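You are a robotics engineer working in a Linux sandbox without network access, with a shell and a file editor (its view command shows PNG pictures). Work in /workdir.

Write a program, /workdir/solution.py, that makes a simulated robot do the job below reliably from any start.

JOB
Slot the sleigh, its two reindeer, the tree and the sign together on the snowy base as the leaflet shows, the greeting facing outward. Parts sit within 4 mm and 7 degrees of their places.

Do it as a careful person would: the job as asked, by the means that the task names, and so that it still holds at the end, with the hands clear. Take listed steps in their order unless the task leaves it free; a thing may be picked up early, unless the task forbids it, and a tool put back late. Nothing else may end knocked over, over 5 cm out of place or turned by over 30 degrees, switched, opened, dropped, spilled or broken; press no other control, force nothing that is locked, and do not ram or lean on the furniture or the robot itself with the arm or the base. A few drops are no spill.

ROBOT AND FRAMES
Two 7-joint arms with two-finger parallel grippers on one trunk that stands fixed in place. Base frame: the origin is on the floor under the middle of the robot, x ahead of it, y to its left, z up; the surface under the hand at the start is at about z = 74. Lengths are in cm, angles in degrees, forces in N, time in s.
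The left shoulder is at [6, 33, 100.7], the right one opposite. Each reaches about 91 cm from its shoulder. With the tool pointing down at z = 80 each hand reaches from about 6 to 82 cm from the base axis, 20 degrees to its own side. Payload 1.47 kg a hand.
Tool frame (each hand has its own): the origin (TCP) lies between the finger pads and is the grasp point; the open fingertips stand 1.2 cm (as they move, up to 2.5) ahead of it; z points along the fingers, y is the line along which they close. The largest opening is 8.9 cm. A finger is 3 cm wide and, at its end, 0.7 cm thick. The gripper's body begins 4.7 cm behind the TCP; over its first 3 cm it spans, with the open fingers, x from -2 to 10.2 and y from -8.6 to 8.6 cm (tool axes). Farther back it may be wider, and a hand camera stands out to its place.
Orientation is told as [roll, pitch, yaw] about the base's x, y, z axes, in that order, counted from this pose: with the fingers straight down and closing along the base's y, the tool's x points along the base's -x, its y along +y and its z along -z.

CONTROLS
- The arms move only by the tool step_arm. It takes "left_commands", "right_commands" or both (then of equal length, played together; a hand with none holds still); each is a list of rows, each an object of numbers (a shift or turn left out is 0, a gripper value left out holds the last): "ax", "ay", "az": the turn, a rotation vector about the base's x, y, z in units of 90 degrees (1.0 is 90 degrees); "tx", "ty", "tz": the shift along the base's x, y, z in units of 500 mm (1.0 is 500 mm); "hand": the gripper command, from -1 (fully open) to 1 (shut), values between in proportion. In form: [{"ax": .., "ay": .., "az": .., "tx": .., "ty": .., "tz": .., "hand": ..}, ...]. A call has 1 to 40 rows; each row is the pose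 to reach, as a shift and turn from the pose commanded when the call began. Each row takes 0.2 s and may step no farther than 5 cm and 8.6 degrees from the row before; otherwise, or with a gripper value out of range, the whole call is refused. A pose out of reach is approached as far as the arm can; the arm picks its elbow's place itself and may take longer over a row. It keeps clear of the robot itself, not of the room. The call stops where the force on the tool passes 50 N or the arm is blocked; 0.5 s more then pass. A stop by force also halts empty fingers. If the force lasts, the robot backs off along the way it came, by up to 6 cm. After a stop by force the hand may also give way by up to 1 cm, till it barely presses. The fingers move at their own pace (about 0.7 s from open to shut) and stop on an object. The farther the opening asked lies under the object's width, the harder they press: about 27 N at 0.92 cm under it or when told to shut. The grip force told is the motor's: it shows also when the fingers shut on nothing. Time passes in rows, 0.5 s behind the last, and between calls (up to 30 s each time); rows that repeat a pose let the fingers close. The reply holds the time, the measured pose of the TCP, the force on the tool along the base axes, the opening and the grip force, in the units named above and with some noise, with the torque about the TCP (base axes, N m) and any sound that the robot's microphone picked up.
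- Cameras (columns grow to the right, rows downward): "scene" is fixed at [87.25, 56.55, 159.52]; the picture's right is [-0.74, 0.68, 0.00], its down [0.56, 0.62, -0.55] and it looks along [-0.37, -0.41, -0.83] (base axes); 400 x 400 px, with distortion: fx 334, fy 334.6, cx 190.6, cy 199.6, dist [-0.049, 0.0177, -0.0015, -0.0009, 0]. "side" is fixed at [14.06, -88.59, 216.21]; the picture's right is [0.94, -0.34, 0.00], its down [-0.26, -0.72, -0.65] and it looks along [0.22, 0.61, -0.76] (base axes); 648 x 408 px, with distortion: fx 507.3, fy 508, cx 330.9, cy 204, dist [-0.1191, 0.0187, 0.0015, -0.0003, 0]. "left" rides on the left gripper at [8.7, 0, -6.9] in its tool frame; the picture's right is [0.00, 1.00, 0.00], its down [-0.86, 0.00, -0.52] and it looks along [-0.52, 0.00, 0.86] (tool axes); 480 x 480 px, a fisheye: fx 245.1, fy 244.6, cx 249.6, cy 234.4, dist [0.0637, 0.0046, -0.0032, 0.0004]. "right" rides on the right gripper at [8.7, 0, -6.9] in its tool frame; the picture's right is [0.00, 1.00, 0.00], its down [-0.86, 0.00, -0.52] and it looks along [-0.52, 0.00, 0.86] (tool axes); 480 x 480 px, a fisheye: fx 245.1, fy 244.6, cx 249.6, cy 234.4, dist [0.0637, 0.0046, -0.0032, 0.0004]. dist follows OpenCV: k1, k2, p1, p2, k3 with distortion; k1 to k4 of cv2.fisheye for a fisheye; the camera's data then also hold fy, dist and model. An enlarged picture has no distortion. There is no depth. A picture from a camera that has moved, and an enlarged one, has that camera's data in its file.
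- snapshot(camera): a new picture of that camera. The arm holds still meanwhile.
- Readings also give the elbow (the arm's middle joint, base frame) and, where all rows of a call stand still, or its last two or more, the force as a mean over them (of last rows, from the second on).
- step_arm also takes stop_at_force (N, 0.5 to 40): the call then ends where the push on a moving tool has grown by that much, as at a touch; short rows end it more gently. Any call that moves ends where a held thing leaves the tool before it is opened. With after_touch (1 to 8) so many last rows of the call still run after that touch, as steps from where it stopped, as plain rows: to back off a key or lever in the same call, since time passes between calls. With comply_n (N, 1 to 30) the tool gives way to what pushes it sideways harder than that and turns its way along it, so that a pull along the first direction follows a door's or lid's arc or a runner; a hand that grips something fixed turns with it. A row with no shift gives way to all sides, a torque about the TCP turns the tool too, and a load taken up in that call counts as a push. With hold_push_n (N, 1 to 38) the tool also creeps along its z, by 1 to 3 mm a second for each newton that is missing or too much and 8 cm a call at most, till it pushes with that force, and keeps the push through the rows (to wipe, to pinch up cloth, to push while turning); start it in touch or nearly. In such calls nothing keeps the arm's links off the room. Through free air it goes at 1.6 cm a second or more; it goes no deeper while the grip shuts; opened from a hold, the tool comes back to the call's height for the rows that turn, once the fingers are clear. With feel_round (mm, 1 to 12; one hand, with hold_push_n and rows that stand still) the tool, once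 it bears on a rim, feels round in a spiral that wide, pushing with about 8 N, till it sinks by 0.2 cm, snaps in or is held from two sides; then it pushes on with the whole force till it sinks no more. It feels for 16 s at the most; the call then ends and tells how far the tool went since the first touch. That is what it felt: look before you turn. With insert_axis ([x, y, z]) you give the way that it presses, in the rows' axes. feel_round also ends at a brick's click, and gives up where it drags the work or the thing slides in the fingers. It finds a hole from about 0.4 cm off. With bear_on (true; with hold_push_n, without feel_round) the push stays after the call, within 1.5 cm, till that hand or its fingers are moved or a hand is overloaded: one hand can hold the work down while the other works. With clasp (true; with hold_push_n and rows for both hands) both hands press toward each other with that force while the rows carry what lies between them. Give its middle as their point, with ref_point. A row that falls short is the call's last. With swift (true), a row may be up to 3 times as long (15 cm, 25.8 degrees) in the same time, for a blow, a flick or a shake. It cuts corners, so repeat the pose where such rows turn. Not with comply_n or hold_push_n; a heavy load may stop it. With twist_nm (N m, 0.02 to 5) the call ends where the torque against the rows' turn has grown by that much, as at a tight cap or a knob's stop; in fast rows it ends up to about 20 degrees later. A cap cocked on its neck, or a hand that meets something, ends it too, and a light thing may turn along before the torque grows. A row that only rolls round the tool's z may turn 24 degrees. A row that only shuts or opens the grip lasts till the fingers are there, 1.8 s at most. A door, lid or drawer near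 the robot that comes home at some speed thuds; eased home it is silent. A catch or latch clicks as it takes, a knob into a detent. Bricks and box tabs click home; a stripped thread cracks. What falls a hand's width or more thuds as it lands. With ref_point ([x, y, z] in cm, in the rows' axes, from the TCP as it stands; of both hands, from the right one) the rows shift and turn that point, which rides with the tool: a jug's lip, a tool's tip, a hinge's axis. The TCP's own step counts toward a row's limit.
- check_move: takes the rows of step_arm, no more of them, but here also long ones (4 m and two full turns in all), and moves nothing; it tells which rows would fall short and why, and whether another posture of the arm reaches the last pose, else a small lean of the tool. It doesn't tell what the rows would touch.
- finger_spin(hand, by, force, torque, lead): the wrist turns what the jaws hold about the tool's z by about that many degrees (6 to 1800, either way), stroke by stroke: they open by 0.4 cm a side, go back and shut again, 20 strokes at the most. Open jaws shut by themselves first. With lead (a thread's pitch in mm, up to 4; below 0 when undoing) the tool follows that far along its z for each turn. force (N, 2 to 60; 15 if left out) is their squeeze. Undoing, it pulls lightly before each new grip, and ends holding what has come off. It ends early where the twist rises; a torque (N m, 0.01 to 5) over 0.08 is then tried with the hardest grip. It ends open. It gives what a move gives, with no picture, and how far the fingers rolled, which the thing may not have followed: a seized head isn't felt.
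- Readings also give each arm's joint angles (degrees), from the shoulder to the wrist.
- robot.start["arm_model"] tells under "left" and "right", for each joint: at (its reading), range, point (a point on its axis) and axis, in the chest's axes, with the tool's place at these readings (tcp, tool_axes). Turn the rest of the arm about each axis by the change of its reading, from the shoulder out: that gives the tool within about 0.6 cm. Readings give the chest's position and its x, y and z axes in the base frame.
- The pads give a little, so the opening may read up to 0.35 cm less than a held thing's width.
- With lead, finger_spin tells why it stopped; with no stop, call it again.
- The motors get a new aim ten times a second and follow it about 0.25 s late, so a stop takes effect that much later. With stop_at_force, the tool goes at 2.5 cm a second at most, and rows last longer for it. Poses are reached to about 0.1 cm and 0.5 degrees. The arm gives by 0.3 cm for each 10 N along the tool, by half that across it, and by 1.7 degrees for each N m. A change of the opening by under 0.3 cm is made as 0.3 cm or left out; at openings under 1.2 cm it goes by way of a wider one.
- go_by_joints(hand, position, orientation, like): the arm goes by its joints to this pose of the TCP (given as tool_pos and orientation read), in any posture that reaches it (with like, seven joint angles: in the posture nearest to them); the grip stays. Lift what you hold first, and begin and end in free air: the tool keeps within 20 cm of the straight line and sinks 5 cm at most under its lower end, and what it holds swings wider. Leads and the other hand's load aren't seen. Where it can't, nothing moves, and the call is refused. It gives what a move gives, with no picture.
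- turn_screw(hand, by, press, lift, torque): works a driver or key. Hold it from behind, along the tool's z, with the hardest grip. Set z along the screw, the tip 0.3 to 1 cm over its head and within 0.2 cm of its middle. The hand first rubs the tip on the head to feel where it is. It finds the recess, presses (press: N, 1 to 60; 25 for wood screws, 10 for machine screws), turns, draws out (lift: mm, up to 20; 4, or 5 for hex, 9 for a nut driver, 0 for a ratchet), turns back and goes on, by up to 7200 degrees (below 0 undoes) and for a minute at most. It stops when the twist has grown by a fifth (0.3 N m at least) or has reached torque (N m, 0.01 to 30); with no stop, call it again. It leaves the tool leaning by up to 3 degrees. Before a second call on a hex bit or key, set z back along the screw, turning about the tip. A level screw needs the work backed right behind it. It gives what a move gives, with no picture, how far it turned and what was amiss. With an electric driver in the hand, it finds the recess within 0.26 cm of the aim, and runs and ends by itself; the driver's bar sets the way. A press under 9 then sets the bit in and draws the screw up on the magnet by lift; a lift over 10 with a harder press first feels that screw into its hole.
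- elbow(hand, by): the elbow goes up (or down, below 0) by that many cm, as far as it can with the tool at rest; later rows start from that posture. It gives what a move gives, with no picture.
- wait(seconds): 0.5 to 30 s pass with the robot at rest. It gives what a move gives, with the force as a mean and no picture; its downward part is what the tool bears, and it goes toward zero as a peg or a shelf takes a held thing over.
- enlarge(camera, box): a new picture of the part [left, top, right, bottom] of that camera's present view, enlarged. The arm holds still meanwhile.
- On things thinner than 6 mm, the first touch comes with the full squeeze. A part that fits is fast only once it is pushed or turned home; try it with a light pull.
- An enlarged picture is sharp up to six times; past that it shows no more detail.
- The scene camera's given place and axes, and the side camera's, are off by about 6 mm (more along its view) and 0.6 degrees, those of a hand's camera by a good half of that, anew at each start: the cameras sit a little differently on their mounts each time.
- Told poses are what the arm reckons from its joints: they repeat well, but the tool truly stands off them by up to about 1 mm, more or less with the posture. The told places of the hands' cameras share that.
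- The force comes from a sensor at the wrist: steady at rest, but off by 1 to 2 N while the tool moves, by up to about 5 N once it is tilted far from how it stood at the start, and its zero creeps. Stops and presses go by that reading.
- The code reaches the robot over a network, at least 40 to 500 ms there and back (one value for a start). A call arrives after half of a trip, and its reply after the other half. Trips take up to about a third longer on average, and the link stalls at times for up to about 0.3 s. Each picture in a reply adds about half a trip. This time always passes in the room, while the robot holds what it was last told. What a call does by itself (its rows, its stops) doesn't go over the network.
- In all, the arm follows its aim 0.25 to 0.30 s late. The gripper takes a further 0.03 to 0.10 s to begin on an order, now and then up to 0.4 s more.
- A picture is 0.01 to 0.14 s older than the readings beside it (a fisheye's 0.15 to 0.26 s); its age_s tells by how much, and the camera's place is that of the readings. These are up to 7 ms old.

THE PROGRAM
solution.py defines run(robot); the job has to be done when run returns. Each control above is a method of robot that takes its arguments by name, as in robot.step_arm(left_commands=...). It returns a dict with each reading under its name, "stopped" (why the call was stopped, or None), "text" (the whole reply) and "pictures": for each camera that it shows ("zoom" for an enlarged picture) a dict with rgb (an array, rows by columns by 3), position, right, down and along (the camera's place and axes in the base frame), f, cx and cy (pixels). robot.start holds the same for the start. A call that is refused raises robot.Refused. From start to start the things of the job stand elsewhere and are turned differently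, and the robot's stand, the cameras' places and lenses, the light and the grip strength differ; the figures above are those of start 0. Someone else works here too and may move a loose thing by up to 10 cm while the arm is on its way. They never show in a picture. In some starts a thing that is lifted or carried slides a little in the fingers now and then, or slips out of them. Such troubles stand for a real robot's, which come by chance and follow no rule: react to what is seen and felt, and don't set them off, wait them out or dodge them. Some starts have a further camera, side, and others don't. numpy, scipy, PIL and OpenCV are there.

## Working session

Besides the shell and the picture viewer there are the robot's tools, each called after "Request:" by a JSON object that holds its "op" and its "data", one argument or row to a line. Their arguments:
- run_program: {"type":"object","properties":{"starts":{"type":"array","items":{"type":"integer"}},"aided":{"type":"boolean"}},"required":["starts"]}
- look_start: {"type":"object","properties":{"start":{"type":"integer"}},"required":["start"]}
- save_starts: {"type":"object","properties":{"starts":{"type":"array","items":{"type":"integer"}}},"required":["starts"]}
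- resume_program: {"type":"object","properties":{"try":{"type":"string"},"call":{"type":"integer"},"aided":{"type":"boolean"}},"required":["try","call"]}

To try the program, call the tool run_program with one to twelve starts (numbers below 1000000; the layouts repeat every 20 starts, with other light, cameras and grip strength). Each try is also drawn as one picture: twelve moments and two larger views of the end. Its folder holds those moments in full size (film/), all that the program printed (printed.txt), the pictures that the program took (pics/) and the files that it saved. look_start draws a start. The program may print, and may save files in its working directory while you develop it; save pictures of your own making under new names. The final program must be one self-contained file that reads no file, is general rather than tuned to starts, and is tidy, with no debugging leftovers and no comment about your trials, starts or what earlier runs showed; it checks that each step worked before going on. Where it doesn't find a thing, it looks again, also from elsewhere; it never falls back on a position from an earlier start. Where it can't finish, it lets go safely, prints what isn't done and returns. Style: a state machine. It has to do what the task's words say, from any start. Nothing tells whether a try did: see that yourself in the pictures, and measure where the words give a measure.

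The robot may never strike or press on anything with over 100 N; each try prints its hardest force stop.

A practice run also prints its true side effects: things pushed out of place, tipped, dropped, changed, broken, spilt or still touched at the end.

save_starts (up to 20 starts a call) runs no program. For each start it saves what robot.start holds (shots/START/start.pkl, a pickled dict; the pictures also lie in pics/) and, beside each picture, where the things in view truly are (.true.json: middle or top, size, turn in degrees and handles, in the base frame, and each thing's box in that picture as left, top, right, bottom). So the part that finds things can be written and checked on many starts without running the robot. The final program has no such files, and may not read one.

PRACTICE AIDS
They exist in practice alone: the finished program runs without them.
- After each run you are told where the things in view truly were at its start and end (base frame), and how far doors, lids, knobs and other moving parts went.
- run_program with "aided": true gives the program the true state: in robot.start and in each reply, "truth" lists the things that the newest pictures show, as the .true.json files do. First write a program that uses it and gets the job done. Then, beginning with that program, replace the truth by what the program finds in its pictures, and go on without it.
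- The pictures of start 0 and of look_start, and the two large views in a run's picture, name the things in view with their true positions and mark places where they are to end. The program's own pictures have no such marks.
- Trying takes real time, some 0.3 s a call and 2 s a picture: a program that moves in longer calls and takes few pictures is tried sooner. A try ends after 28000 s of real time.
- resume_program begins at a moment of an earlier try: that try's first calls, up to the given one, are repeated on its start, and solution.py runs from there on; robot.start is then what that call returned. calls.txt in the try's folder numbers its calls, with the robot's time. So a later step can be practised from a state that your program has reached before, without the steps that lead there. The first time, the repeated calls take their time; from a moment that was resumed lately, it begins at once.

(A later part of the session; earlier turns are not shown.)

```bash
cd /workdir; grep -n "INSPECT" runs/031_start312/log.txt | cut -c1-200; L=$(grep -n "INSPECT" runs/031_start312/log.txt | head -1 | cut -d: -f1); sed -n "$L,$((L+130))p" runs/031_start312/log.txt | cut -c1-190
```

```text
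892:1100.9 INSPECT None #484
948:1170.3 INSPECT None #508
1612:2081.2 INSPECT None #808
1100.9 INSPECT None #484
1108.4    right 27  [ 30.65 -27.14 101.64] tilt 16 j [ 41 -67 -21 157 -20  73 -18] r-44 w 8.84 F [-0.3 -0.4 -0.3]  
1114.0    right 25  [ 33.99 -49.98 101.01] tilt 0 j [ -4 -32 -22 137 -12  73  70] r58 w 8.84 F [-0.4 -0.3 -0.3]  
1117.7    left 15  [ 34.12   6.16 100.98] tilt 24 j [ 27 -37  16 150  12  41 -93] r-80 w 1.29 F [ 0.  -0.2  0. ]  
1117.7    fit refit [186] base x [ 0.01 -0.04  0.02 -0.09  0.11  0.01] sp [0.01 0.01 0.02 0.09 0.07 0.05] share 0.93 979 sup [0.95 0.93 0.93 0.95 0.95 0.96]
1117.7    fit side_view [187] base x [-0.11  0.02  0.01  0.05  0.11  0.05] sp [0.04 0.04 0.02 0.07 0.07 0.03] share 0.94 927 sup [0.95 0.94 0.96 0.94 0.95 0.98]
1124.8    left 27  [ 31.29  23.01 100.97] tilt 25 j [-13 -74  23 163  35  68  21] r48 w 1.29 F [-0.2 -0.3 -0.2]  
1127.0    left 8  [ 30.63  27.03 100.99] tilt 25 j [-25 -79  21 163  38  76  47] r73 w 1.29 F [-0.3 -0.4  0. ]  
1127.0    fit side_view [188] base x [-0.04  0.06 -0.12 -0.02  0.04 -0.05] sp [0.04 0.04 0.03 0.07 0.07 0.06] share 0.93 696 sup [0.92 0.93 0.92 0.93 0.93 0.94]
1129.9    left 9  [ 34.01  50.06 100.95] tilt 0 j [-53 -31  18 137  10  73  49] r58 w 1.29 F [-0.1 -0.1 -0.1]  
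1135.9    right 26  [ 34.35 -16.42 101.02] tilt 17 j [ 52 -47 -20 152 -15  57 -22] r-39 w 8.84 F [-0.5 -0.3 -0.4]  
1139.2    right 13  [ 34.5   -1.68 100.97] tilt 25 j [ 76 -30 -25 144 -25  41 -66] r-81 w 8.84 F [-0.7 -0.5 -0.3]  
1139.2    fit side_view [189] base x [ 0.03  0.12  0.01  0.15 -0.07 -0.  ] sp [0.04 0.04 0.03 0.07 0.08 0.03] share 0.95 837 sup [0.95 0.95 0.97 0.96 0.95 0.96]
1145.8    right 27  [ 36.4    8.36 100.92] tilt 24 j [ 55  -9  -1 129   2  35  76] r75 w 8.84 F [-0.5 -0.7 -0.7]  
1147.1    right 3  [ 36.5    8.89 101.  ] tilt 24 j [ 54  -8  -1 128   3  36  83] r83 w 8.84 F [-0.6 -0.4 -0.2]  
1147.1    fit side_view [190] base x [-0.02  0.03 -0.08  0.02 -0.05  0.11] sp [0.04 0.04 0.02 0.06 0.07 0.05] share 0.94 865 sup [0.93 0.94 0.89 0.94 0.93 0.94]
1152.0    right 19  [ 34.01 -50.11 101.05] tilt 0 j [ 16 -38 -37 136 -22  78  80] r58 w 8.84 F [-0.7 -0.4 -0.3]  
1152.0    fit sits_right [187, 188, 189, 190] wall x [-0.01 -0.01 -0.02 -0.11 -0.08 -0.02] sp [0.   0.   0.01 0.05 0.07 0.03] share 0.94 2542 sup [0.91 0.95 0.94 0.96 0.97 0.99]
1152.0    fit sits_right [187, 188, 189, 190] wall x [ 0.03 -0.    0.   -0.01  0.02 -0.09] sp [0.01 0.   0.01 0.06 0.08 0.04] share 0.92 2100 sup [0.89 0.94 0.97 0.97 0.97 0.97]
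1152.0    fit sits_right [187, 188, 189, 190] bearer x [ 0.   -0.   -0.   -0.13 -0.17  0.22] sp [0.01 0.01 0.03 0.62 0.82 0.17] share 0.90 244 sup [0.99 0.86 0.94 0.82 0.98 0.94]
1152.0    fit sits_right [187, 188, 189, 190] bearer x [-0.01 -0.   -0.   -1.39  0.06  0.1 ] sp [0.01 0.01 0.03 0.69 0.72 0.19] share 0.97 229 sup [1.   0.95 0.99 0.94 0.99 0.97]
1152.0    fit sits_right [187, 188, 189, 190] seat x [-0.02 -0.04 -0.   -6.41  2.46  0.49] sp [0.01 0.01 0.02 0.51 0.45 0.19] share 0.93 746 sup [0.97 0.81 0.91 0.91 0.87 0.91]
1152.0    fit sits_right [187, 188, 189, 190] backrest x [ 0.02 -0.01 -0.05 -0.15  0.36  0.25] sp [0.01 0.01 0.01 0.17 0.4  0.1 ] share 0.94 703 sup [0.94 0.96 0.92 0.97 0.93 0.97]
1152.0    fit sits_right [187, 188, 189, 190] dashboard x [-0.03 -0.    0.03 -0.44 -0.08  0.31] sp [0.01 0.01 0.02 0.18 0.37 0.13] share 0.95 671 sup [0.99 0.96 0.91 0.95 0.96 0.99]
1152.0    fit sits_right [187, 188, 189, 190] leg x [ 0.01 -0.01 -0.   -0.37  0.32  0.2 ] sp [0.01 0.01 0.02 0.21 0.33 0.33] share 0.98 560 sup [0.98 0.98 0.97 0.96 0.92 1.  ]
1152.0    fit sits_right [187, 188, 189, 190] leg x [-0.   -0.   -0.02 -0.74  0.43  0.55] sp [0.01 0.01 0.02 0.31 0.36 0.52] share 0.98 355 sup [0.98 0.99 0.99 0.99 0.93 0.99]
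1152.0    fit sits_right [187, 188, 189, 190] leg x [-0.03 -0.02  0.01 -0.49  0.38  0.87] sp [0.01 0.01 0.02 0.26 0.27 0.51] share 0.99 528 sup [1.   0.99 0.99 0.99 0.99 1.  ]
1152.0    fit sits_right [187, 188, 189, 190] leg x [ 0.01  0.    0.03 -0.22 -0.02 -0.04] sp [0.01 0.01 0.02 0.34 0.38 0.82] share 0.97 314 sup [0.96 0.99 0.99 0.99 0.93 0.98]
1152.0    fit sits_right [187, 188, 189, 190] body x [ 0.02  0.01  0.01 -0.43 -0.49  0.12] sp [0.01 0.01 0.02 0.22 0.31 0.12] share 0.95 620 sup [0.94 0.95 0.95 0.98 0.92 0.94]
1152.0    fit sits_right [187, 188, 189, 190] body x [ 0.03 -0.    0.02 -0.19 -0.48 -0.65] sp [0.02 0.01 0.03 0.35 0.64 0.13] share 0.93 420 sup [0.87 0.93 0.94 0.99 0.86 0.97]
1152.0    fit sits_right [187, 188, 189, 190] antlers x [-0.01  0.    0.   -0.77  0.26  0.23] sp [0.01 0.01 0.01 0.36 0.28 0.27] share 0.91 444 sup [0.94 0.89 0.87 0.9  0.91 0.87]
1152.0    fit sits_right [187, 188, 189, 190] antlers x [ 0.01 -0.02  0.02 -1.22  0.25  0.32] sp [0.01 0.01 0.01 0.4  0.27 0.27] share 0.89 484 sup [0.93 0.85 0.87 0.83 0.93 0.87]
1152.0    fit sits_right [187, 188, 189, 190] short tree x [ 0.03  0.02 -0.02  0.1   0.15  0.44] sp [0.02 0.02 0.04 0.18 0.21 0.27] share 0.96 557 sup [0.96 0.94 0.96 0.94 0.97 0.96]
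1152.0    fit sits_right [187, 188, 189, 190] tall tree x [ 0.01 -0.02  0.04 -0.03 -0.17 -0.01] sp [0.01 0.01 0.02 0.14 0.2  0.36] share 0.96 569 sup [0.97 0.95 0.94 0.94 0.96 0.95]
1152.0    fit sits_right [187, 188, 189, 190] star x [ 0.02  0.01 -0.01  0.17  0.34  0.28] sp [0.01 0.02 0.03 0.46 0.48 0.47] share 0.97 357 sup [0.99 0.97 1.   0.99 0.99 0.96]
1152.0    fit sits_right [187, 188, 189, 190] sign x [-0.05  0.01  0.05 -0.47 -0.11  0.37] sp [0.01 0.01 0.03 0.39 0.48 0.16] share 0.97 473 sup [0.96 0.98 0.97 0.97 0.97 0.97]
1152.0    cpu 5 s
1152.0 CHOOSE None #500
1152.0 SEEK ('seat', 4) #500
1158.7    left 15  [42.66  9.62 93.23] tilt 0 j [-48 -20  76 127  23  60  91] r109 w 8.88 F [-0.2 -0.4  0.2]  
1162.6    left 15  [43.3   8.89 93.19] tilt 0 j [-36  -7  67 126   7  57  29] r34 w 8.88 F [-0.4 -0.1 -0.1]  
1166.3    left 14  [42.77  8.19 93.2 ] tilt 0 j [-26  -5  58 126   5  57 -38] r-34 w 8.88 F [ 0.  -0.1  0.1]  
1170.3    left 15  [41.85  8.39 93.21] tilt 0 j [ -20   -7   52  128    7   57 -115] r-109 w 8.88 F [-0.1 -0.5 -0.1]  
1170.3    fit refit [191, 192, 193, 194] base x [-0.03  0.02 -0.05 -0.12  0.05  0.05] sp [0.   0.   0.01 0.04 0.02 0.01] share 0.88 3942 sup [0.88 0.91 0.9  0.94 0.93 0.94]
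1170.3    fit knocked_off [191, 192, 193, 194] base x [0.   0.01] sp [0. 0.] share 0.87 3937 sup [0.87 0.91]
1170.3    fit locate [191, 192, 193, 194] seat x [-0.05  0.29  0.11 -2.01  1.08 -5.06] sp [0.35 0.22 0.29 5.06 5.11 4.23] share 0.12 88 sup [0.24 0.05 0.17 0.17 0.26 0.17]
1170.3    fit locate [191, 192, 193, 194] seat x [-0.05 -0.16 -0.04 -2.78  1.28 -0.38] sp [0.01 0.01 0.02 0.86 0.47 0.23] share 0.89 760 sup [0.9  0.86 0.87 0.86 0.88 0.89]
1170.3    fit locate [191, 192, 193, 194] seat x [-0.   -0.13 -0.08  1.7  -0.55 -0.47] sp [0.01 0.01 0.02 0.84 0.47 0.22] share 0.86 781 sup [0.89 0.79 0.82 0.77 0.85 0.85]
1170.3    fit locate [191, 192, 193, 194] seat x [-0.06  0.19  0.42 -6.29 -7.56  0.46] sp [0.01 0.01 0.04 1.   0.72 0.38] share 0.76 558 sup [0.85 0.7  0.65 0.66 0.77 0.81]
1170.3    fit locate [191, 192, 193, 194] seat x [-0.03  0.21  0.19  6.83 -5.03 -2.13] sp [0.01 0.01 0.02 0.85 0.46 0.24] share 0.81 805 sup [0.9  0.62 0.85 0.8  0.88 0.8 ]
1170.3    fit locate [191, 192, 193, 194] seat x [ -0.08   0.51   0.51 -11.32 -10.23   2.42] sp [0.01 0.01 0.03 0.94 0.74 0.39] share 0.75 566 sup [0.84 0.72 0.62 0.66 0.72 0.79]
1170.3    fit locate [191, 192, 193, 194] seat x [-0.4  -0.72  1.92 18.52 -1.42  6.03] sp [0.01 0.03 0.06 1.1  1.33 0.42] share 0.68 611 sup [0.72 0.69 0.6  0.57 0.6  0.69]
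1170.3    fit locate [191, 192, 193, 194] seat x [ -0.41  -0.2   -1.33 -15.88 -10.38   0.95] sp [0.01 0.03 0.08 1.62 1.48 0.59] share 0.43 612 sup [0.6  0.28 0.34 0.37 0.58 0.42]
1170.3    cpu 9 s
1170.3    found [42.51  8.84 79.76] slope 0 up [0. 0. 1.] on base
1170.3 CHOOSE ('seat', 4) #508
1170.3 INSPECT None #508
1181.2    left 7  [ 34.14   6.17 100.95] tilt 25 j [  -1  -46   40  148   39   50 -113] r-80 w 8.88 F [-0.3 -0.1 -0.3]  
1181.2    fit refit [195] base x [ 0.08 -0.05  0.01 -0.09  0.06 -0.07] sp [0.01 0.02 0.02 0.1  0.07 0.06] share 0.93 841 sup [0.95 0.92 0.92 0.95 0.92 0.94]
1181.2    fit side_view [196] base x [-0.06  0.04  0.06 -0.01  0.11  0.03] sp [0.04 0.04 0.02 0.08 0.08 0.03] share 0.94 827 sup [0.95 0.94 0.96 0.94 0.95 0.97]
1188.3    left 27  [ 31.31  22.99 100.95] tilt 25 j [-33 -82  31 160  49  82   8] r48 w 8.88 F [-0.4 -0.3 -0.4]  
1190.6    left 8  [ 30.63  27.07 100.94] tilt 24 j [-44 -86  27 162  49  88  35] r73 w 8.88 F [-0.4 -0.5 -0.4]  
1190.6    fit side_view [197] base x [-0.07  0.01 -0.13  0.01  0.02 -0.03] sp [0.04 0.04 0.03 0.06 0.06 0.06] share 0.93 720 sup [0.93 0.93 0.92 0.93 0.93 0.95]
1193.6    left 9  [ 34.01  50.   100.99] tilt 0 j [-78 -38  37 136  22  77  37] r58 w 8.88 F [-0.1  0.   0.1]  
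1199.7    right 27  [ 34.37 -15.36 101.  ] tilt 17 j [ 74 -53 -34 150 -32  62 -11] r-42 w 8.84 F [-1.  -0.6 -0.6]  
1202.8    right 12  [ 34.48  -1.63 100.94] tilt 25 j [100 -39 -45 142 -44  50 -52] r-81 w 8.84 F [-0.6 -0.5 -0.3]  
1202.8    fit side_view [198] base x [ 0.07  0.05  0.05  0.15 -0.07  0.04] sp [0.04 0.04 0.03 0.07 0.08 0.03] share 0.95 832 sup [0.94 0.96 0.98 0.97 0.94 0.96]
1209.4    right 27  [ 36.39   8.49 100.96] tilt 24 j [ 82 -10 -28 129  -5  35  81] r75 w 8.84 F [-0.8 -0.3 -0.2]  
1210.6    right 3  [ 36.52   8.93 100.95] tilt 24 j [ 81  -9 -26 128  -4  36  88] r83 w 8.84 F [-0.7 -0.3 -0.2]  
1210.6    fit side_view [199] base x [-0.05  0.01 -0.   -0.01 -0.06  0.15] sp [0.04 0.04 0.02 0.06 0.07 0.05] share 0.95 858 sup [0.94 0.95 0.97 0.96 0.94 0.94]
1215.6    right 19  [ 33.96 -50.04 101.03] tilt 0 j [ 34 -50 -48 135 -35  85  93] r59 w 8.84 F [-0.8 -0.3 -0.1]  
1215.6    fit sits_right [196, 197, 198, 199] wall x [-0.01 -0.   -0.02 -0.12 -0.08 -0.  ] sp [0.   0.   0.01 0.05 0.07 0.03] share 0.94 2550 sup [0.91 0.96 0.94 0.97 0.98 0.99]
1215.6    fit sits_right [196, 197, 198, 199] wall x [ 0.03 -0.    0.   -0.03  0.01 -0.09] sp [0.01 0.   0.01 0.06 0.08 0.04] share 0.93 2136 sup [0.91 0.94 0.97 0.97 0.97 0.97]
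1215.6    fit sits_right [196, 197, 198, 199] bearer x [-0.01 -0.01 -0.01 -0.26  0.01  0.26] sp [0.01 0.01 0.03 0.6  0.72 0.16] share 0.93 274 sup [0.99 0.89 0.91 0.85 0.96 0.98]
1215.6    fit sits_right [196, 197, 198, 199] bearer x [-0.01 -0.01  0.   -1.38  0.18  0.06] sp [0.01 0.01 0.03 0.68 0.71 0.19] share 0.97 230 sup [1.   0.96 0.99 0.94 1.   1.  ]
1215.6    fit sits_right [196, 197, 198, 199] seat x [-0.02 -0.04  0.   -6.32  2.55  0.47] sp [0.01 0.01 0.02 0.51 0.45 0.19] share 0.93 748 sup [0.98 0.8  0.89 0.89 0.85 0.91]
1215.6    fit sits_right [196, 197, 198, 199] backrest x [ 0.02 -0.01 -0.06 -0.15  0.38  0.23] sp [0.01 0.01 0.01 0.17 0.38 0.1 ] share 0.94 713 sup [0.93 0.96 0.9  0.97 0.93 0.97]
1215.6    fit sits_right [196, 197, 198, 199] dashboard x [-0.02 -0.01  0.03 -0.44 -0.1   0.28] sp [0.01 0.01 0.02 0.18 0.38 0.13] share 0.95 682 sup [0.99 0.96 0.9  0.95 0.96 0.98]
1215.6    fit sits_right [196, 197, 198, 199] leg x [ 0.01 -0.01  0.   -0.26  0.16  0.15] sp [0.01 0.01 0.02 0.21 0.32 0.33] share 0.98 561 sup [0.98 0.98 0.96 0.96 0.93 0.99]
1215.6    fit sits_right [196, 197, 198, 199] leg x [-0.01  0.01 -0.01 -0.56  0.27 -0.15] sp [0.01 0.01 0.02 0.39 0.4  0.81] share 0.98 243 sup [0.97 0.99 0.98 0.98 0.9  0.98]
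1215.6    fit sits_right [196, 197, 198, 199] leg x [-0.03 -0.01  0.01 -0.46  0.41  0.97] sp [0.01 0.01 0.02 0.29 0.28 0.61] share 0.99 476 sup [0.99 0.98 0.98 0.97 0.99 1.  ]
1215.6    fit sits_right [196, 197, 198, 199] leg x [ 0.01  0.    0.04 -0.19  0.24 -0.06] sp [0.01 0.01 0.02 0.37 0.42 0.94] share 0.98 293 sup [0.97 0.98 1.   0.98 0.93 0.99]
1215.6    fit sits_right [196, 197, 198, 199] body x [ 0.03  0.01  0.01 -0.26 -0.74  0.18] sp [0.01 0.01 0.02 0.23 0.32 0.13] share 0.95 570 sup [0.93 0.94 0.95 0.97 0.91 0.94]
1215.6    fit sits_right [196, 197, 198, 199] body x [ 0.   -0.    0.06 -0.16  0.73 -0.63] sp [0.11 0.01 0.08 0.39 2.18 0.14] share 0.92 321 sup [0.99 0.92 0.88 0.97 0.96 0.98]
1215.6    fit sits_right [196, 197, 198, 199] antlers x [-0.01 -0.    0.01 -0.88  0.21  0.22] sp [0.01 0.01 0.01 0.36 0.28 0.27] share 0.90 446 sup [0.92 0.89 0.87 0.89 0.9  0.87]
1215.6    fit sits_right [196, 197, 198, 199] antlers x [ 0.01 -0.02  0.02 -1.07  0.21  0.39] sp [0.01 0.01 0.01 0.4  0.26 0.27] share 0.89 485 sup [0.92 0.85 0.87 0.85 0.92 0.87]
1215.6    fit sits_right [196, 197, 198, 199] short tree x [ 0.03  0.02 -0.02  0.13  0.18  0.47] sp [0.02 0.02 0.04 0.18 0.21 0.27] share 0.96 555 sup [0.97 0.95 0.97 0.95 0.97 0.96]
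1215.6    fit sits_right [196, 197, 198, 199] tall tree x [ 0.01 -0.02  0.03 -0.03 -0.16  0.01] sp [0.01 0.01 0.02 0.14 0.19 0.36] share 0.95 599 sup [0.97 0.96 0.94 0.95 0.95 0.96]
1215.6    fit sits_right [196, 197, 198, 199] star x [ 0.02  0.01 -0.01  0.17  0.35  0.37] sp [0.01 0.02 0.03 0.47 0.48 0.48] share 0.98 355 sup [0.99 0.98 0.99 0.98 0.98 0.97]
1215.6    fit sits_right [196, 197, 198, 199] sign x [-0.05  0.    0.05 -0.48 -0.14  0.4 ] sp [0.01 0.01 0.02 0.39 0.45 0.16] share 0.97 490 sup [0.96 0.98 0.99 0.98 0.98 0.97]
1215.6    cpu 5 s
1215.6 CHOOSE None #522
1215.6    cpu 7 s
1215.6 TOW ('seat', 4) #522
1215.6    cpu 16 s
1215.6 MAKE_ROOM ('seat', 4) #522
1215.6    cpu 82 s
1215.6 CHOOSE ('seat', 4) #522
1215.6 SEEK ('dashboard', 6) #522
1248.9    left 13  [41.14 14.19 93.2 ] tilt 0 j [-59 -52  71 131  50  78  69] r108 w 8.88 F [-0.2 -0.1 -0.2]  
1252.8    left 15  [41.76 13.52 93.19] tilt 0 j [-52 -35  71 131  37  67   5] r34 w 8.88 F [ 0.2 -0.1 -0.1]  
1256.5    left 14  [41.36 12.76 93.27] tilt 0 j [-38 -22  63 132  23  60 -52] r-34 w 8.88 F [-0.1 -0.3 -0.3]  
1260.5    left 15  [40.39 12.94 93.24] tilt 0 j [ -21  -18   49  135   16   58 -121] r-108 w 8.88 F [ 0.1 -0.2 -0.1]  
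1260.5    fit refit [200, 201, 202, 203] base x [-0.1   0.03 -0.03 -0.1   0.07  0.03] sp [0.   0.   0.01 0.04 0.03 0.01] share 0.92 3755 sup [0.94 0.93 0.94 0.94 0.96 0.96]
1260.5    fit knocked_off [200, 201, 202, 203] base x [0.   0.01] sp [0. 0.] share 0.91 3760 sup [0.93 0.92]
1260.5    fit locate [200, 201, 202, 203] dashboard x [-0.3  -0.18 -0.01 -0.18  0.02 -1.14] sp [0.26 0.17 0.27 5.03 5.49 1.42] share 0.08 214 sup [0.09 0.06 0.02 0.05 0.07 0.1 ]
1260.5    fit locate [200, 201, 202, 203] dashboard x [-0.02 -0.03 -0.06  0.25  0.03  0.09] sp [0.01 0.01 0.02 0.21 0.45 0.14] share 0.93 628 sup [0.96 0.92 0.89 0.91 0.95 0.96]
1260.5    fit locate [200, 201, 202, 203] dashboard x [ 0.02  0.07 -0.09  0.26  0.03  0.12] sp [0.01 0.01 0.02 0.22 0.45 0.14] share 0.93 629 sup [0.96 0.92 0.89 0.91 0.95 0.96]
1260.5    fit locate [200, 201, 202, 203] dashboard x [ 0.    0.05 -0.2   0.6   2.56  0.29] sp [0.01 0.01 0.02 0.22 0.45 0.14] share 0.93 626 sup [0.96 0.92 0.89 0.91 0.96 0.97]
1260.5    fit locate [200, 201, 202, 203] dashboard x [ 0.17 -0.04 -0.18 -0.11  9.42  1.35] sp [0.01 0.01 0.02 0.21 0.44 0.14] share 0.92 636 sup [0.92 0.91 0.9  0.91 0.91 0.96]
1260.5    fit locate [200, 201, 202, 203] dashboard x [ 0.06  0.02  0.32  1.23  9.09 -0.02] sp [0.02 0.01 0.02 0.23 0.68 0.19] share 0.66 717 sup [0.59 0.69 0.62 0.72 0.5  0.61]
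1260.5    fit locate [200, 201, 202, 203] dashboard x [ -0.23  -0.05  -0.12  -0.02 -12.47   0.15] sp [0.01 0.01 0.02 0.21 0.45 0.14] share 0.93 626 sup [0.97 0.92 0.9  0.91 0.95 0.96]
1260.5    fit locate [200, 201, 202, 203] dashboard x [ 0.21  0.05 -0.04  0.48  5.56  0.73] sp [0.02 0.01 0.03 0.29 0.8  0.21] share 0.50 730 sup [0.37 0.54 0.47 0.58 0.27 0.42]
1260.5    fit locate [200, 201, 202, 203] dashboard x [ 0.35  0.   -0.39  0.29 17.23  0.86] sp [0.01 0.01 0.02 0.21 0.46 0.14] share 0.93 625 sup [0.99 0.91 0.9  0.9  0.95 0.96]
1260.5    fit locate [200, 201, 202, 203] dashboard x [ 0.11 -0.01  0.46 -0.85  6.5   0.1 ] sp [0.01 0.01 0.02 0.23 0.56 0.17] share 0.74 761 sup [0.77 0.74 0.63 0.75 0.5  0.68]
1260.5    fit locate [200, 201, 202, 203] dashboard x [ 0.19  0.02 -0.12  4.08  3.2  -0.28] sp [0.03 0.01 0.03 0.37 0.92 0.2 ] share 0.35 629 sup [0.29 0.39 0.27 0.37 0.26 0.39]
1260.5    fit locate [200, 201, 202, 203] dashboard x [ 0.09 -0.02  0.19  0.04 -0.94  2.55] sp [0.01 0.01 0.02 0.23 0.51 0.17] share 0.73 758 sup [0.76 0.74 0.63 0.75 0.49 0.67]
1260.5    fit locate [200, 201, 202, 203] dashboard x [ 0.25 -0.03  0.18 -1.45 -2.1  -0.36] sp [0.03 0.01 0.02 0.35 0.92 0.22] share 0.38 575 sup [0.26 0.41 0.28 0.44 0.25 0.41]
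1260.5    fit locate [200, 201, 202, 203] dashboard x [ 0.48 -0.05 -0.09 -2.62  0.65  0.26] sp [0.03 0.01 0.02 0.34 0.85 0.24] share 0.35 616 sup [0.35 0.35 0.36 0.4  0.31 0.33]
1260.5    fit locate [200, 201, 202, 203] dashboard x [ 0.01 -0.21  0.33  3.26 17.05  6.98] sp [0.03 0.01 0.03 0.29 1.04 0.3 ] share 0.61 597 sup [0.32 0.68 0.57 0.74 0.45 0.66]
1260.5    fit locate [200, 201, 202, 203] dashboard x [-0.19  0.02 -0.13 -2.07  0.91  0.21] sp [0.03 0.01 0.02 0.35 0.51 0.19] share 0.41 662 sup [0.32 0.47 0.29 0.48 0.36 0.47]
1260.5    fit locate [200, 201, 202, 203] dashboard x [ 0.37 -0.17 -0.23 -4.19 17.66 -8.5 ] sp [0.02 0.01 0.03 0.26 0.93 0.23] share 0.61 669 sup [0.4  0.68 0.53 0.7  0.41 0.64]
1260.5    fit locate [200, 201, 202, 203] dashboard x [ -0.02   0.03  -0.19   0.24 -13.07  -1.18] sp [0.02 0.01 0.03 0.29 0.84 0.18] share 0.50 735 sup [0.27 0.58 0.37 0.61 0.22 0.53]
1260.5    fit locate [200, 201, 202, 203] dashboard x [ 0.35 -0.07  0.4   0.83 14.84 -1.2 ] sp [0.01 0.01 0.02 0.23 0.62 0.17] share 0.72 742 sup [0.71 0.74 0.61 0.75 0.49 0.69]
1260.5    fit locate [200, 201, 202, 203] dashboard x [-0.32 -0.02  0.16 -0.64 -1.96  0.11] sp [0.03 0.01 0.02 0.36 0.59 0.23] share 0.33 616 sup [0.23 0.32 0.32 0.38 0.32 0.22]
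1260.5    fit locate [200, 201, 202, 203] dashboard x [ 0.18 -0.08  0.11  0.18 -2.52 -1.63] sp [0.02 0.01 0.03 0.26 0.81 0.21] share 0.51 734 sup [0.29 0.59 0.5  0.66 0.31 0.49]
1260.5    fit locate [200, 201, 202, 203] dashboard x [-0.21  0.1   0.07 -0.97 -5.48  1.59] sp [0.03 0.01 0.02 0.36 0.69 0.24] share 0.39 623 sup [0.32 0.4  0.39 0.45 0.33 0.41]
1260.5    fit locate [200, 201, 202, 203] dashboard x [-0.45 -0.07 -0.16  1.63  9.24  2.35] sp [0.02 0.01 0.02 0.23 0.74 0.2 ] share 0.59 714 sup [0.2  0.72 0.73 0.81 0.36 0.58]
1260.5    fit locate [200, 201, 202, 203] dashboard x [ 0.    0.04 -0.2   0.59  2.57  0.28] sp [0.01 0.01 0.02 0.21 0.45 0.14] share 0.93 627 sup [0.96 0.92 0.89 0.91 0.96 0.97]
1260.5    fit locate [200, 201, 202, 203] dashboard x [ -0.97  -0.12  -0.43  -0.75 -14.53   3.79] sp [0.04 0.01 0.03 0.34 0.77 0.25] share 0.46 615 sup [0.35 0.58 0.16 0.66 0.34 0.58]
1260.5    fit locate [200, 201, 202, 203] dashboard x [-0.01  0.05  0.26 -0.39  3.42 -0.36] sp [0.01 0.01 0.02 0.23 0.51 0.17] share 0.73 759 sup [0.76 0.74 0.62 0.75 0.49 0.67]
```

```bash
cd /workdir; grep -n "('seat'" runs/031_start312/log.txt | head -14| cut -c1-200; L=$(grep -n "APPROACH ('seat'" runs/031_start312/log.txt | head -1 | cut -d: -f1); sed -n "$L,$((L+50))p" runs/031_start312/log.txt | cut -c1-190
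```

```text
285: 376.8 APPROACH ('seat', 4) #154
291: 387.7 GRIP ('seat', 4) #158
296: 396.0 CARRY ('seat', 4) #162
301: 399.9 AIM ('seat', 4) #165
309: 403.0 INSERT ('seat', 4) #168
311: 408.0 GAUGE ('seat', 4) #169
314: 408.0 RELEASE ('seat', 4) #170
317: 412.3 CHECK ('seat', 4) #172
322: 412.3 CHOOSE ('seat', 4) #174
930:1152.0 SEEK ('seat', 4) #500
947:1170.3 CHOOSE ('seat', 4) #508
985:1215.6 TOW ('seat', 4) #522
987:1215.6 MAKE_ROOM ('seat', 4) #522
989:1215.6 CHOOSE ('seat', 4) #522
 376.8 APPROACH ('seat', 4) #154
 382.0    right 16  [ 56.36 -22.8   90.49] tilt 0 j [ 13  12  -2 112   0  56  14] r14 w 6.59 F [-0.2 -0.3  0. ]  
 383.2    left 2  [39.61 17.36 90.46] tilt 0 j [-34 -26  56 142  26  56  23] r43 w 1.29 F [0.1 0.  0.1]  
 387.7    left 19  [ 34.21  31.65 104.94] tilt 34 j [-47 -45  15 144  43  92  70] r77 w 8.88 F [-0.2 -0.2  0.5]  
 387.7    fit refit [58] right rack x [ 0.26 -0.26  0.02 -0.04  0.04  0.11] sp [0.01 0.   0.01 0.06 0.08 0.02] share 0.99 659 sup [0.99 0.98 0.99 0.99 1.   0.99]
 387.7    fit approach [58] seat x [-0.02 -0.03] sp [0.01 0.01] share 1.00 233 sup [1. 1.]
 387.7 GRIP ('seat', 4) #158
 390.5    right 9  [ 56.29 -18.52  79.93] tilt 0 j [ 16  24   0 116   0  41  19] r18 w 6.59 F [-0.2 -0.5  0.1]  
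 393.2    right 10 {'stop_at_force': 5} [ 56.28 -18.53  77.94] tilt 0 j [ 18  26  -2 116   1  38  18] r18 w 6.59 F [-0.3 -0.4  0.1]  
 394.3    right 1  [ 56.28 -18.52  77.95] tilt 0 j [ 18  26  -2 116   1  38  18] r18 w 5.59 F [-0.3 -0.3  0.4]  
 396.0    right 5  [ 56.27 -18.52  79.48] tilt 0 j [ 18  24  -2 116   1  40  18] r18 w 5.59 F [-0.2 -0.6 -0.1]  
 396.0 CARRY ('seat', 4) #162
 399.9    right 16  [42.53  8.9  89.87] tilt 0 j [ 38  20  12 102  -5  58  34] r30 w 5.59 F [-0.2 -0.6 -0.1]  
 399.9    fit refit [59] base x [ 0.05  0.01  0.05 -0.06  0.06  0.09] sp [0.   0.   0.01 0.04 0.04 0.03] share 0.97 1252 sup [0.98 0.96 0.98 0.98 0.98 0.99]
 399.9    fit side_view [60] base x [-0.09  0.03 -0.14 -0.03  0.1  -0.23] sp [0.04 0.06 0.03 0.08 0.05 0.06] share 0.95 704 sup [0.97 0.91 0.96 0.89 0.97 0.98]
 399.9    fit fit_slip [60] seat x [ 0.09  0.06 -3.61] sp [0.01 0.03 0.94] share 0.84 126 sup [0.86 0.67 0.69]
 399.9 AIM ('seat', 4) #165
 403.0    right 6  [42.28  8.81 83.72] tilt 3 j [ 39  23  11 110  -9  44  37] r32 w 5.59 F [-0.1 -0.4  0.2] err [ 0.4 -0.4 22. ] [-0.   0.  -0.2] 
 403.0    fit refit [61] base x [-0.04  0.01  0.01 -0.06 -0.04 -0.04] sp [0.   0.   0.01 0.04 0.06 0.03] share 0.97 772 sup [0.98 0.98 0.97 0.99 0.98 0.99]
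 403.0    fit side_view [62] base x [-0.09  0.06 -0.05 -0.02  0.08 -0.17] sp [0.04 0.06 0.04 0.08 0.04 0.06] share 0.93 547 sup [0.93 0.93 0.93 0.93 0.93 0.93]
 403.0    fit fit_slip [62] seat x [-0.05 -0.1   3.21] sp [0.01 0.01 0.44] share 0.98 168 sup [1.   0.86 0.85]
 403.0    fit aim [61] seat x [0.03 0.   0.57] sp [0.01 0.   0.15] share 0.81 213 sup [0.63 0.96 0.86]
 403.0    fit aim [61, 62] bearer x [-0.01  0.6 ] sp [0.01 0.33] share 0.96 139 sup [0.97 0.96]
 403.0    fit aim [61, 62] bearer x [ 0.   -0.02] sp [0.01 0.24] share 0.96 217 sup [0.98 0.99]
 403.0 INSERT ('seat', 4) #168
 408.0    right 16 {'stop_at_force': 6} [42.45  8.9  81.49] tilt 0 j [ 39  27  11 107  -8  46  36] r31 w 5.59 F [-0.2 -0.5  0.1] err [0.1 0.2 0.5] [ 0.1 -0.2 -0. ] 
 408.0 GAUGE ('seat', 4) #169
 408.0    fit side_view [63] base x [-0.09  0.02 -0.1  -0.06  0.08 -0.19] sp [0.04 0.06 0.03 0.08 0.04 0.06] share 0.87 516 sup [0.88 0.78 0.9  0.78 0.88 0.91]
 408.0    fit fit_slip [63] seat x [-0.19  0.04  0.66] sp [0.01 0.02 0.49] share 0.85 82 sup [0.81 0.99 0.98]
 408.0 RELEASE ('seat', 4) #170
 409.6    right 1  [42.45  8.91 81.5 ] tilt 0 j [ 39  27  11 107  -8  46  36] r31 w 6.55 F [-0.1 -0.4  0.2]  
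 412.3    right 10  [44.58  2.22 89.9 ] tilt 0 j [ 32  14  11 111  -4  55  27] r24 w 6.55 F [-0.2 -0.4  0.1]  
 412.3 CHECK ('seat', 4) #172
 412.3    fit refit [64] base x [ 0.01  0.03 -0.02 -0.04  0.05  0.03] sp [0.01 0.01 0.01 0.05 0.04 0.03] share 0.97 1220 sup [0.97 0.97 0.98 0.99 1.   0.99]
 412.3    fit side_view [65] base x [-0.13  0.04 -0.09 -0.    0.09 -0.21] sp [0.03 0.05 0.03 0.06 0.04 0.04] share 0.90 847 sup [0.92 0.85 0.92 0.86 0.92 0.93]
 412.3    fit sits_right [64, 65] seat x [-0.01  0.01 -0.01  0.07 -0.18 -0.5 ] sp [0.01 0.01 0.01 0.32 0.17 0.21] share 0.85 412 sup [0.97 0.66 0.98 0.93 0.98 0.71]
 412.3    fit knocked_off [64, 65] base x [-0.  0.] sp [0. 0.] share 0.95 2055 sup [0.95 0.94]
 412.3 CHOOSE ('seat', 4) #174
 412.3 APPROACH ('backrest', 5) #174
 420.7    left 27  [49.08 47.94 92.93] tilt 5 j [-30   0   9 124   7  57 -73] r-72 w 1.29 F [-0.3  0.  -0.2]  
 422.8    left 7  [52.04 51.3  90.58] tilt 0 j [ -30    9    9  117   -2   54 -100] r-101 w 1.29 F [-0.3 -0.2  0.2]  
 424.0    right 2  [44.58  2.22 90.46] tilt 0 j [ 32  14  11 111  -3  56  27] r24 w 6.55 F [-0.1 -0.2  0. ]  
 428.3    right 18  [ 52.41 -18.64 108.44] tilt 34 j [ 9  7 -8 94 33 92 68] r76 w 8.88 F [-0.2 -0.4  0.2]  
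 428.3    fit refit [66] left rack x [ 0.01 -0.02  0.04  0.1   0.06  0.06] sp [0.01 0.01 0.01 0.04 0.06 0.04] share 0.96 734 sup [0.98 0.96 0.98 0.98 0.97 0.94]
 428.3    fit approach [66] backrest x [ 0.01 -0.01] sp [0.01 0.01] share 1.00 208 sup [1.   0.99]
 428.3 GRIP ('backrest', 5) #179
 430.8    left 7  [56.47 52.   84.49] tilt 0 j [-32  22  12 110  -6  49 -96] r-100 w 1.29 F [-0.1 -0.2  0.2]  
 434.1    left 13 {'stop_at_force': 5} [56.45 52.05 80.99] tilt 0 j [-32  25  12 111  -7  44 -96] r-100 w 1.29 F [0.1 0.  0.2]  
 435.1    left 1  [56.46 52.06 81.01] tilt 0 j [-32  25  12 111  -7  44 -96] r-100 w 0.3 F [-0.1  0.1  0.1]  
 436.8    left 5  [56.44 52.03 82.5 ] tilt 0 j [-32  24  12 111  -6  46 -96] r-100 w 0.3 F [-0.2 -0.3 -0.4]  
 436.8 CARRY ('backrest', 5) #183
```

```bash
cd /workdir; cat dev/rawc.py | head -40; python dev/rawc.py runs/031_start312 7 42.5 8.85 79.8 187 188 189 190 2>&1 | tail -3
```

```text
# raw crops round a point:  rawc.py run h x y z n...
from l1 import *
run,h=sys.argv[1],int(sys.argv[2]); c0=np.array(sys.argv[3:6],float); ims=[]
for n in sys.argv[6:]:
    g,v=rec(run,int(n)); c=v.pixels(c0); x,y=np.clip(c,h,480-h).astype(int)
    im=cv2.resize(((v.rgb[y-h:y+h,x-h:x+h]/255.)**.8*255).astype(np.uint8),(360,360),interpolation=cv2.INTER_CUBIC); cv2.putText(im,n,(5,18),0,.6,(255,0,255),2); ims.append(im)
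save('s.png',ims,min(4,len(ims)))
    def rundir(run): return glob.glob(f'/workdir/runs/{run}')[0] if '_' in str(run) else glob.glob(f'/workdir/runs/{int(run):03d}_*')[0]
                            ~~~~~~~~~~~~~~~~~~~~~~~~~~~~~~~~~^^^
IndexError: list index out of range
```

```bash
cd /workdir; cat src/e_find.py
```

```text
# ------------------------------------------------------------------ finding things

LOOKOUTS = ((52, 40, 106, -90), (42, 22, 108, -30), (60, 24, 102, -70), (36, 44, 102, -50))


def aimed_at(target, yaw, distance, tilt=(0, 0)):
    """The tool's pose from which its camera has the target in full view, ahead of the fingers."""
    T = tool_at((0, 0, 0), yaw, tilt)
    T[:3, 3] = target - apply(T @ CAMERA_MOUNT, distance * np.array([0, -.17, .985]))
    return T


def hover_over(arm, target, roll, distance, lean=0, opening=None):
    """Takes the camera over the target, with the last joint at about this roll and the wrist leaned back."""
    away = target - arm.shoulder
    yaw = np.degrees(np.arctan2(away[1], away[0])) + arm.sign * (roll - 180)
    T = aimed_at(target, yaw, distance, lean * unit(np.cross(away, UP))[:2])
    arm.travel(at_height(T, max(T[2, 3], arm.clear_height(T) - 1)), opening)


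def refit(rig, slab, views, focus):
    """Fits the base or a rack to the views, with its parts or else bare. Keeps the old pose where they disagree.

    A slight tilt is put down to the camera: the slab is laid level again about the focus.
    """
    before, needed = slab.local, slice(0 if slab is rig.base else 1, 2)
    for targets, span in itertools.product((rig.group(slab), [slab]), (.6, 2)):
        place = slider(slab, range(6), apply(inv(slab.pose), focus))
        match = fit(views, targets, rig.scene, place, (1, 1, .08, .2, .2, 3), (span, span, 0, 0, 0, 1 + span))
        place(match.x * [1, 1, 1, 0, 0, 1])
        agrees = match.share() > .6 and match.support[needed].min() > .55 and match.support[0] > .3
        if match.count() > 60 and agrees and match.spread[needed].max() < .08:
            return True
        slab.local = before
    return False


def search(rig, slab, views, near_to=None):
    """Searches wide views for the base or a rack. Returns whether it was found."""
    table, group = TableMap(views, TABLE_Z + slab.size[2]), rig.group(slab)
    before, best = slab.local, (.55, None)
    for candidate in slab_candidates(table, slab, 4, near_to):
        view = min(views, key=lambda view: np.linalg.norm(view.camera[:3, 3] - candidate[:3, 3]))
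        slab.local = candidate
        match = fit([view], group if near_to is None else [slab], group, slider(slab, (0, 1, 5)), (1, 1, 3), (.8, .8, 3))
        score = (match.share() + match.support[:2].min()) / 2
        if match.count() > 150 and score > best[0]:
            best = (score, slab.local)
    slab.local = before if best[1] is None else best[1]
    return best[1] is not None


def find_again(rig, arm, slab):
    """Finds the base or a rack that is no longer where it was, from one place after another."""
    last = slab.pose
    for roll, near_to in ((None, last), (90, last), (-90, last), (20, None)):
        if roll is None:
            arm.travel(at_height(arm.pose, max(arm.clear_height(arm.pose), 97)))
        else:
            hover_over(arm, last[:3, 3], roll, 30)
        if search(rig, slab, [arm.snapshot()], near_to):
            return
    raise Trouble('the ' + slab.name + ' is not to be seen')


def sight(rig, arm, slab, focus):
    """Looks at a point of the base or a rack from where the arm is. Returns the view if the slab is there."""
    view = arm.look(focus)
    return view if refit(rig, slab, [view], focus) else None


def calibrate(rig, arm):
    """Finds how the arm's camera truly sits on its mount, from the base seen in several postures."""
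    base, views, sightings = rig.base, [], []
    marks = np.c_[np.vstack(SLOTS), np.zeros(4 * len(SLOTS))]
    arm.other.park()
    for roll, lean, distance in ((115, 0, 20), (60, 22, 26), (0, 0, 20), (-60, 22, 26), (-115, 0, 20)):
        focus = apply(base.pose, (-2.5, 0, 0))
        hover_over(arm, focus, roll, distance, lean)
        view = arm.look(focus)
        place = slider(base, range(6), (-2.5, 0, 0))
        match = fit([view], rig.group(base), rig.scene, place, (1, 1, .4, 1, 1, 3), (2, 2, 0, 0, 0, 3))
        pixels = view.pixels(apply(base.pose, marks))
        level = flat(*base.pose[:2, 3], TABLE_Z + BASE_SIZE[2], yaw_of(base.pose))
        place(np.zeros(6))
        if match.count() < 100 or match.support[:2].min() < .55:
            return False
        base.local = level
        views.append(view)
        sightings.append((view.contains(pixels), pixels))

    def placer():
        move_base, mount = slider(base, (0, 1, 2, 5)), arm.mount_error

        def place(x):
            move_base(x[6:])
            arm.mount_error = mount @ twist(x[:6])
        return place

    def misfit(x):
        place(x)
        errors = [(view.pixels(apply(base.pose, marks)) - pixels)[inside].ravel()
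                  for view, (inside, pixels) in zip(views, sightings)]
        return np.concatenate(errors + [4 * x / priors])

    before, place, priors = arm.mount_error, placer(), np.array([.4, .4, .4, .6, .6, .6, 2, 2, .04, 3])
    if np.abs(misfit(least_squares(misfit, np.zeros(10)).x)[:-10]).mean() > 3:
        arm.mount_error = before
        return False
    fit(views, rig.group(base), rig.scene, placer(), priors / 8, reach=6)
    return True


# ------------------------------------------------------------------ watching from the side


def watch(watcher, target, across):
    """Posts an arm where its camera sees the other hand work at the target, about along this closing line."""
    options = []
    for yaw, distance, spin in itertools.product(range(0, 360, 10), (43, 50), (0, -30, 30)):
        heading = flat(0, 0, 0, yaw)[:3, 0]
        T = aimed_at(target, yaw, distance, 34 * np.cross(heading, UP)[:2])
        T = pose(target, spin * unit(target - (T @ CAMERA_MOUNT)[:3, 3])) @ pose(-target) @ T
        askew = min(angle_between(heading, across), angle_between(heading, -across))
        gap = gap_to_line(apply(T, [[0, 0, 0], [0, 0, -WRIST_BACK]]), watcher.other.shoulder, target)
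        crossed = np.cross(target - watcher.other.shoulder, T[:3, 3] - target)[2] * watcher.sign < 0
        cost = (watcher.strain(T) + max(4 - watcher.slack(T), 0) + (askew / 50) ** 4 + max(21 - gap, 0) / 3 + 20 * crossed
                + distance / 40 + abs(spin) / 100 + np.linalg.norm(T[:3, 3] - watcher.pose[:3, 3]) / 100)
        options.append((cost, T))
    T = min(options, key=lambda option: option[0])[1]
    shift, turn = difference(T, watcher.pose)
    if np.linalg.norm(shift) > 3 or np.linalg.norm(turn) > 5 or watcher.width < FULL_OPENING - 1:
        watcher.travel(T, FULL_OPENING)


def side_view(rig, watcher, focus, size=150):
    """A picture whose camera is set right by what it shows of the base, or None if that does not agree."""
    view = watcher.look(focus, size)
    told = view.told

    def place(x):
        view.told = told @ twist(x)

    match = fit([view], rig.group(rig.base), rig.scene, place, (.1, .1, .1, .4, .4, .3), (0, 0, 0, .8, .8, 0))
    return view if match.count() > 60 and match.share() > .55 else None


def fit_slip(rig, arm, view):
    """Finds how the held part has slid between the pads. Returns by how far, or None if it is not seen."""
    part, before = arm.held, arm.held.local
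    for spans in ((.8, 1.2, 8), (2.2, 2.8, 20)):
        match = fit([view], [part], rig.scene, slider(part, (0, 2, 4), part.middle, arm.pose), (1, 1, 8), spans)
        slight = (abs(match.x) < 2 * match.spread + [.12, .08, 1.2]).all()
        if match.count() > 30 and match.support.min() > .5 and (slight or match.share() > .65):
            if slight:
                at_joint = (part.local - before)[0] @ [0, 0, part.depth / 2, 1]
                part.local = flat(at_joint / (1 + (match.spread[0] / .025) ** 2), 0) @ before
            return abs(apply(part.local, part.rim) - apply(before, part.rim)).max()
        part.local = before
    return None


def fit_load(rig, arm, views):
    """Finds just how a part that was picked up anyhow sits in the hand. Returns whether it is seen."""
    part, before = arm.held, arm.held.local
    for spans in ((.5, 0, .5, 0, 5, 5), (1.8, 0, 1, 0, 15, 9)):
        fit(views, [part], rig.scene, slider(part, range(6), part.middle, arm.pose), (.8, .3, .5, 4, 9, 7), spans)
        match = fit(views, [part], rig.scene, slider(part, range(6), part.middle, arm.pose), (.3, .2, .3, 3, 5, 3))
        if match.count() > 60 and match.share() > .65:
            return True
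        part.local = before
    return False


def sits_right(rig, part, views, if_hidden=False):
    """Whether the views show the part in its place on the base. If not, it is left as they show it, or else lost."""
    for spans in (None, (.6, .5, .8, 0, 0, 0)):
        match = fit(views, [part], rig.scene, slider(part, range(6), part.middle), (.15, .15, .3, 3, 3, 2), spans)
        hidden, agrees = match.count() < 40, match.share() > .6
        if agrees and not hidden and not part.is_home(rig.base):
            return False
        part.local = part.goal
        if hidden or agrees:
            return if_hidden or not hidden
    part.lose()
    return False


def knocked_off(rig, views, but=()):
    """The parts on the base, but for these, that the views plainly show to be out of their places."""
    match = fit(views, rig.group(rig.base), rig.scene, slider(rig.base, (0, 1)), (.01, .01))
    mounted = [part for part in rig.group(rig.base)[1:] if part.local is part.goal and part not in but]
    return [part for part in mounted
            if match.count(part) > 80 and match.share(part) < .3 and not sits_right(rig, part, views, True)]


def greeting_side(rig, view, sign):
    """1 if the dark line of letters is on what is taken for the sign's front, -1 if on its back, 0 if the view does not tell."""
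    side = np.sign(apply(inv(sign.pose), view.camera[:3, 3])[1])
    points = np.array([[(x, side * PLY / 2, z) for x in np.linspace(-3.6, 3.6, 73)] for z in (1.4, 1.8, 2, 2.4)])
    pixels, bodies = view.pixels(apply(sign.pose, points)), rig.scene + view.hands
    clear = (view.cast(pixels.reshape(-1, 2), bodies)[2] == bodies.index(sign)).reshape(4, -1).all(0)
    clear = cv2.erode(clear[None].astype(np.uint8), np.ones((1, 5)))[0] > 0
    if clear.sum() < 10:
        return 0
    light = view.sample(pixels)[..., 0][:, clear]
    darkening = 1 - light[1:3].mean() / light[[0, 3]].mean()
    return -side if darkening > .07 else side if abs(darkening) < .04 else 0


# ------------------------------------------------------------------ looking for lost parts


def settle(rig, part):
    """Lays a part that is seen lying onto what bears it, and makes that its parent."""
    T = resting(rig, part, part.pose)
    if abs(apply(T, part.rim) - apply(part.pose, part.rim)).max() < .45:
        part.local = T
    bearers = [slab for slab in rig.slabs if slab.heights(part.centre[None])[0] > TABLE_Z]
    part.attach(bearers[0] if bearers else None)


def guesses(rig, part, silhouettes, spot):
    """Batches of poses at which a lost part may be, each with the spans to search through."""
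    yield [(T, (2, 0, 1, 0, 10, 0)) for T in (part.rack.pose @ part.home, rig.base.pose @ part.goal, part.last_pose)]
    spins = [pose(part.middle, turn * part.normal) @ pose(-part.middle) for turn in (0, 90, 180, 270)]
    in_plane = np.r_[1 - abs(part.normal), 20 * abs(part.normal)]
    for centres in itertools.islice(crossings(silhouettes, spot, 2 + np.ptp(part.rim, axis=0).max() / 4), 7):
        poses = likely_poses(part, silhouettes, rig.scene, centres)
        yield [(T, None) for T in poses[:5]]
        yield [(T, None) for T in poses[5:20]] + [(T @ spin, in_plane) for T in poses[:1] for spin in spins]


def locate(rig, part, views, spot):
    """Searches the views of a spot for a lost part, however it stands or lies. Returns whether it was found."""
    others, stencil, found = rig.scene, Stencil(part), [(0, None)]
    silhouettes = [Silhouette(view, part, others) for view in views]
    for number, batch in enumerate(guesses(rig, part, silhouettes, spot)):
        for T, spans in batch:
            part.local = T
            match = fit(views, [part], others, slider(part, range(6), part.middle), (.4, .3, .4, 6, 6, 6), spans, 5)
            placing = part.pose[None, :3, :3], apply(part.pose, stencil.middle)[None]
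            filled, free = stencil.score(silhouettes, *placing)[0], stencil.intrusion(others, *placing)[0] < .1
            plain = match.share() + min(filled, 2) / 10 > .75 if filled > .08 else match.share() > .85 and free
            if match.count() > 80 and plain and apply(part.pose, part.rim)[:, 2].min() > TABLE_Z - .4:
                unmoved = np.linalg.norm(part.centre - apply(part.last_pose, part.middle)) < 1.5
                found.append((match.share() + filled / 4 + .12 * unmoved, part.pose))
        worth, part.local = max(found, key=lambda option: option[0])
        if number and worth > 1.15:
            break
    if part.local is None:
        return False
    if part.name == 'seat' and part.local[2, 2] < 0:
        part.local = part.local @ OVER
    if part.name not in ('wall', 'body') and part.local[:3, 0] @ part.last_pose[:3, 0] < 0:
        part.local = part.local @ flat(0, 0, 0, 180)
    settle(rig, part)
    return True


def look_round(rig, spot):
    """Views of this spot from four sides; the base and the racks in them are found anew."""
    spot = np.r_[spot[:2], TABLE_Z + 2]
    stand = np.r_[np.clip(spot[0], rig.edge + 4, rig.far - 2), spot[1:]]
    slacks = {arm: arm.slack(tool_at(stand + 17 * UP, 0)) for arm in rig.arms.values()}
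    arm, views = max(slacks, key=lambda arm: slacks[arm] if slacks[arm] < 45 else 45 - slacks[arm]), []
    arm.other.park()
    for roll in (110, 35, -35, -110):
        hover_over(arm, stand, roll, 26, opening=FULL_OPENING)
        views.append(arm.look(spot, 330))
    for slab in rig.slabs:
        if len(near(apply(slab.pose, slab.rim), spot, 9)) and not refit(rig, slab, views, spot):
            search(rig, slab, views, slab.pose)
    return views
```

```bash
cd /workdir; export PYTHONDONTWRITEBYTECODE=1 OMP_NUM_THREADS=1; python dev/rawc.py 031_start312 60 42.5 8.85 79.8 187 188 189 190 191 192 193 194 2>&1 | tail -3; grep -n "seat" src/a_model.py src/d_plan.py src/b_vision.py | cut -c1-200
```

```text
src/a_model.py:240:    'seat': [oblong(0, 0, 5.6, 4.6), oblong(-2, 0, .35, 1.45), oblong(2, 0, .35, 1.45)],
src/a_model.py:277:JOINTS = {'wall': (.9, .9), 'bearer': (3, 1), 'seat': (1.2, .4), 'backrest': (3.9, 1.8), 'dashboard': (3.5, 1.8),
src/a_model.py:287:    ('seat', 'right', flat(0, -9.3, .95), flat(-2.42, 0, 4.17), (2, 3)),
src/a_model.py:306:    """A plywood part. Its x runs along it and its z upward; all but the seat stand on edge."""
src/a_model.py:310:        frame = np.eye(4) if kind == 'seat' else UPRIGHT
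src/d_plan.py:80:    if kind == 'seat':
src/d_plan.py:93:    frame = np.eye(4) if kind == 'seat' else UPRIGHT
src/d_plan.py:241:    if part.name == 'seat' and part.pose[2, 2] > 0:
src/d_plan.py:454:    firm = [part for part in rig.group(slab)[1:] if part.name != 'seat' and part.misfit(slab)[1] < 1]
```

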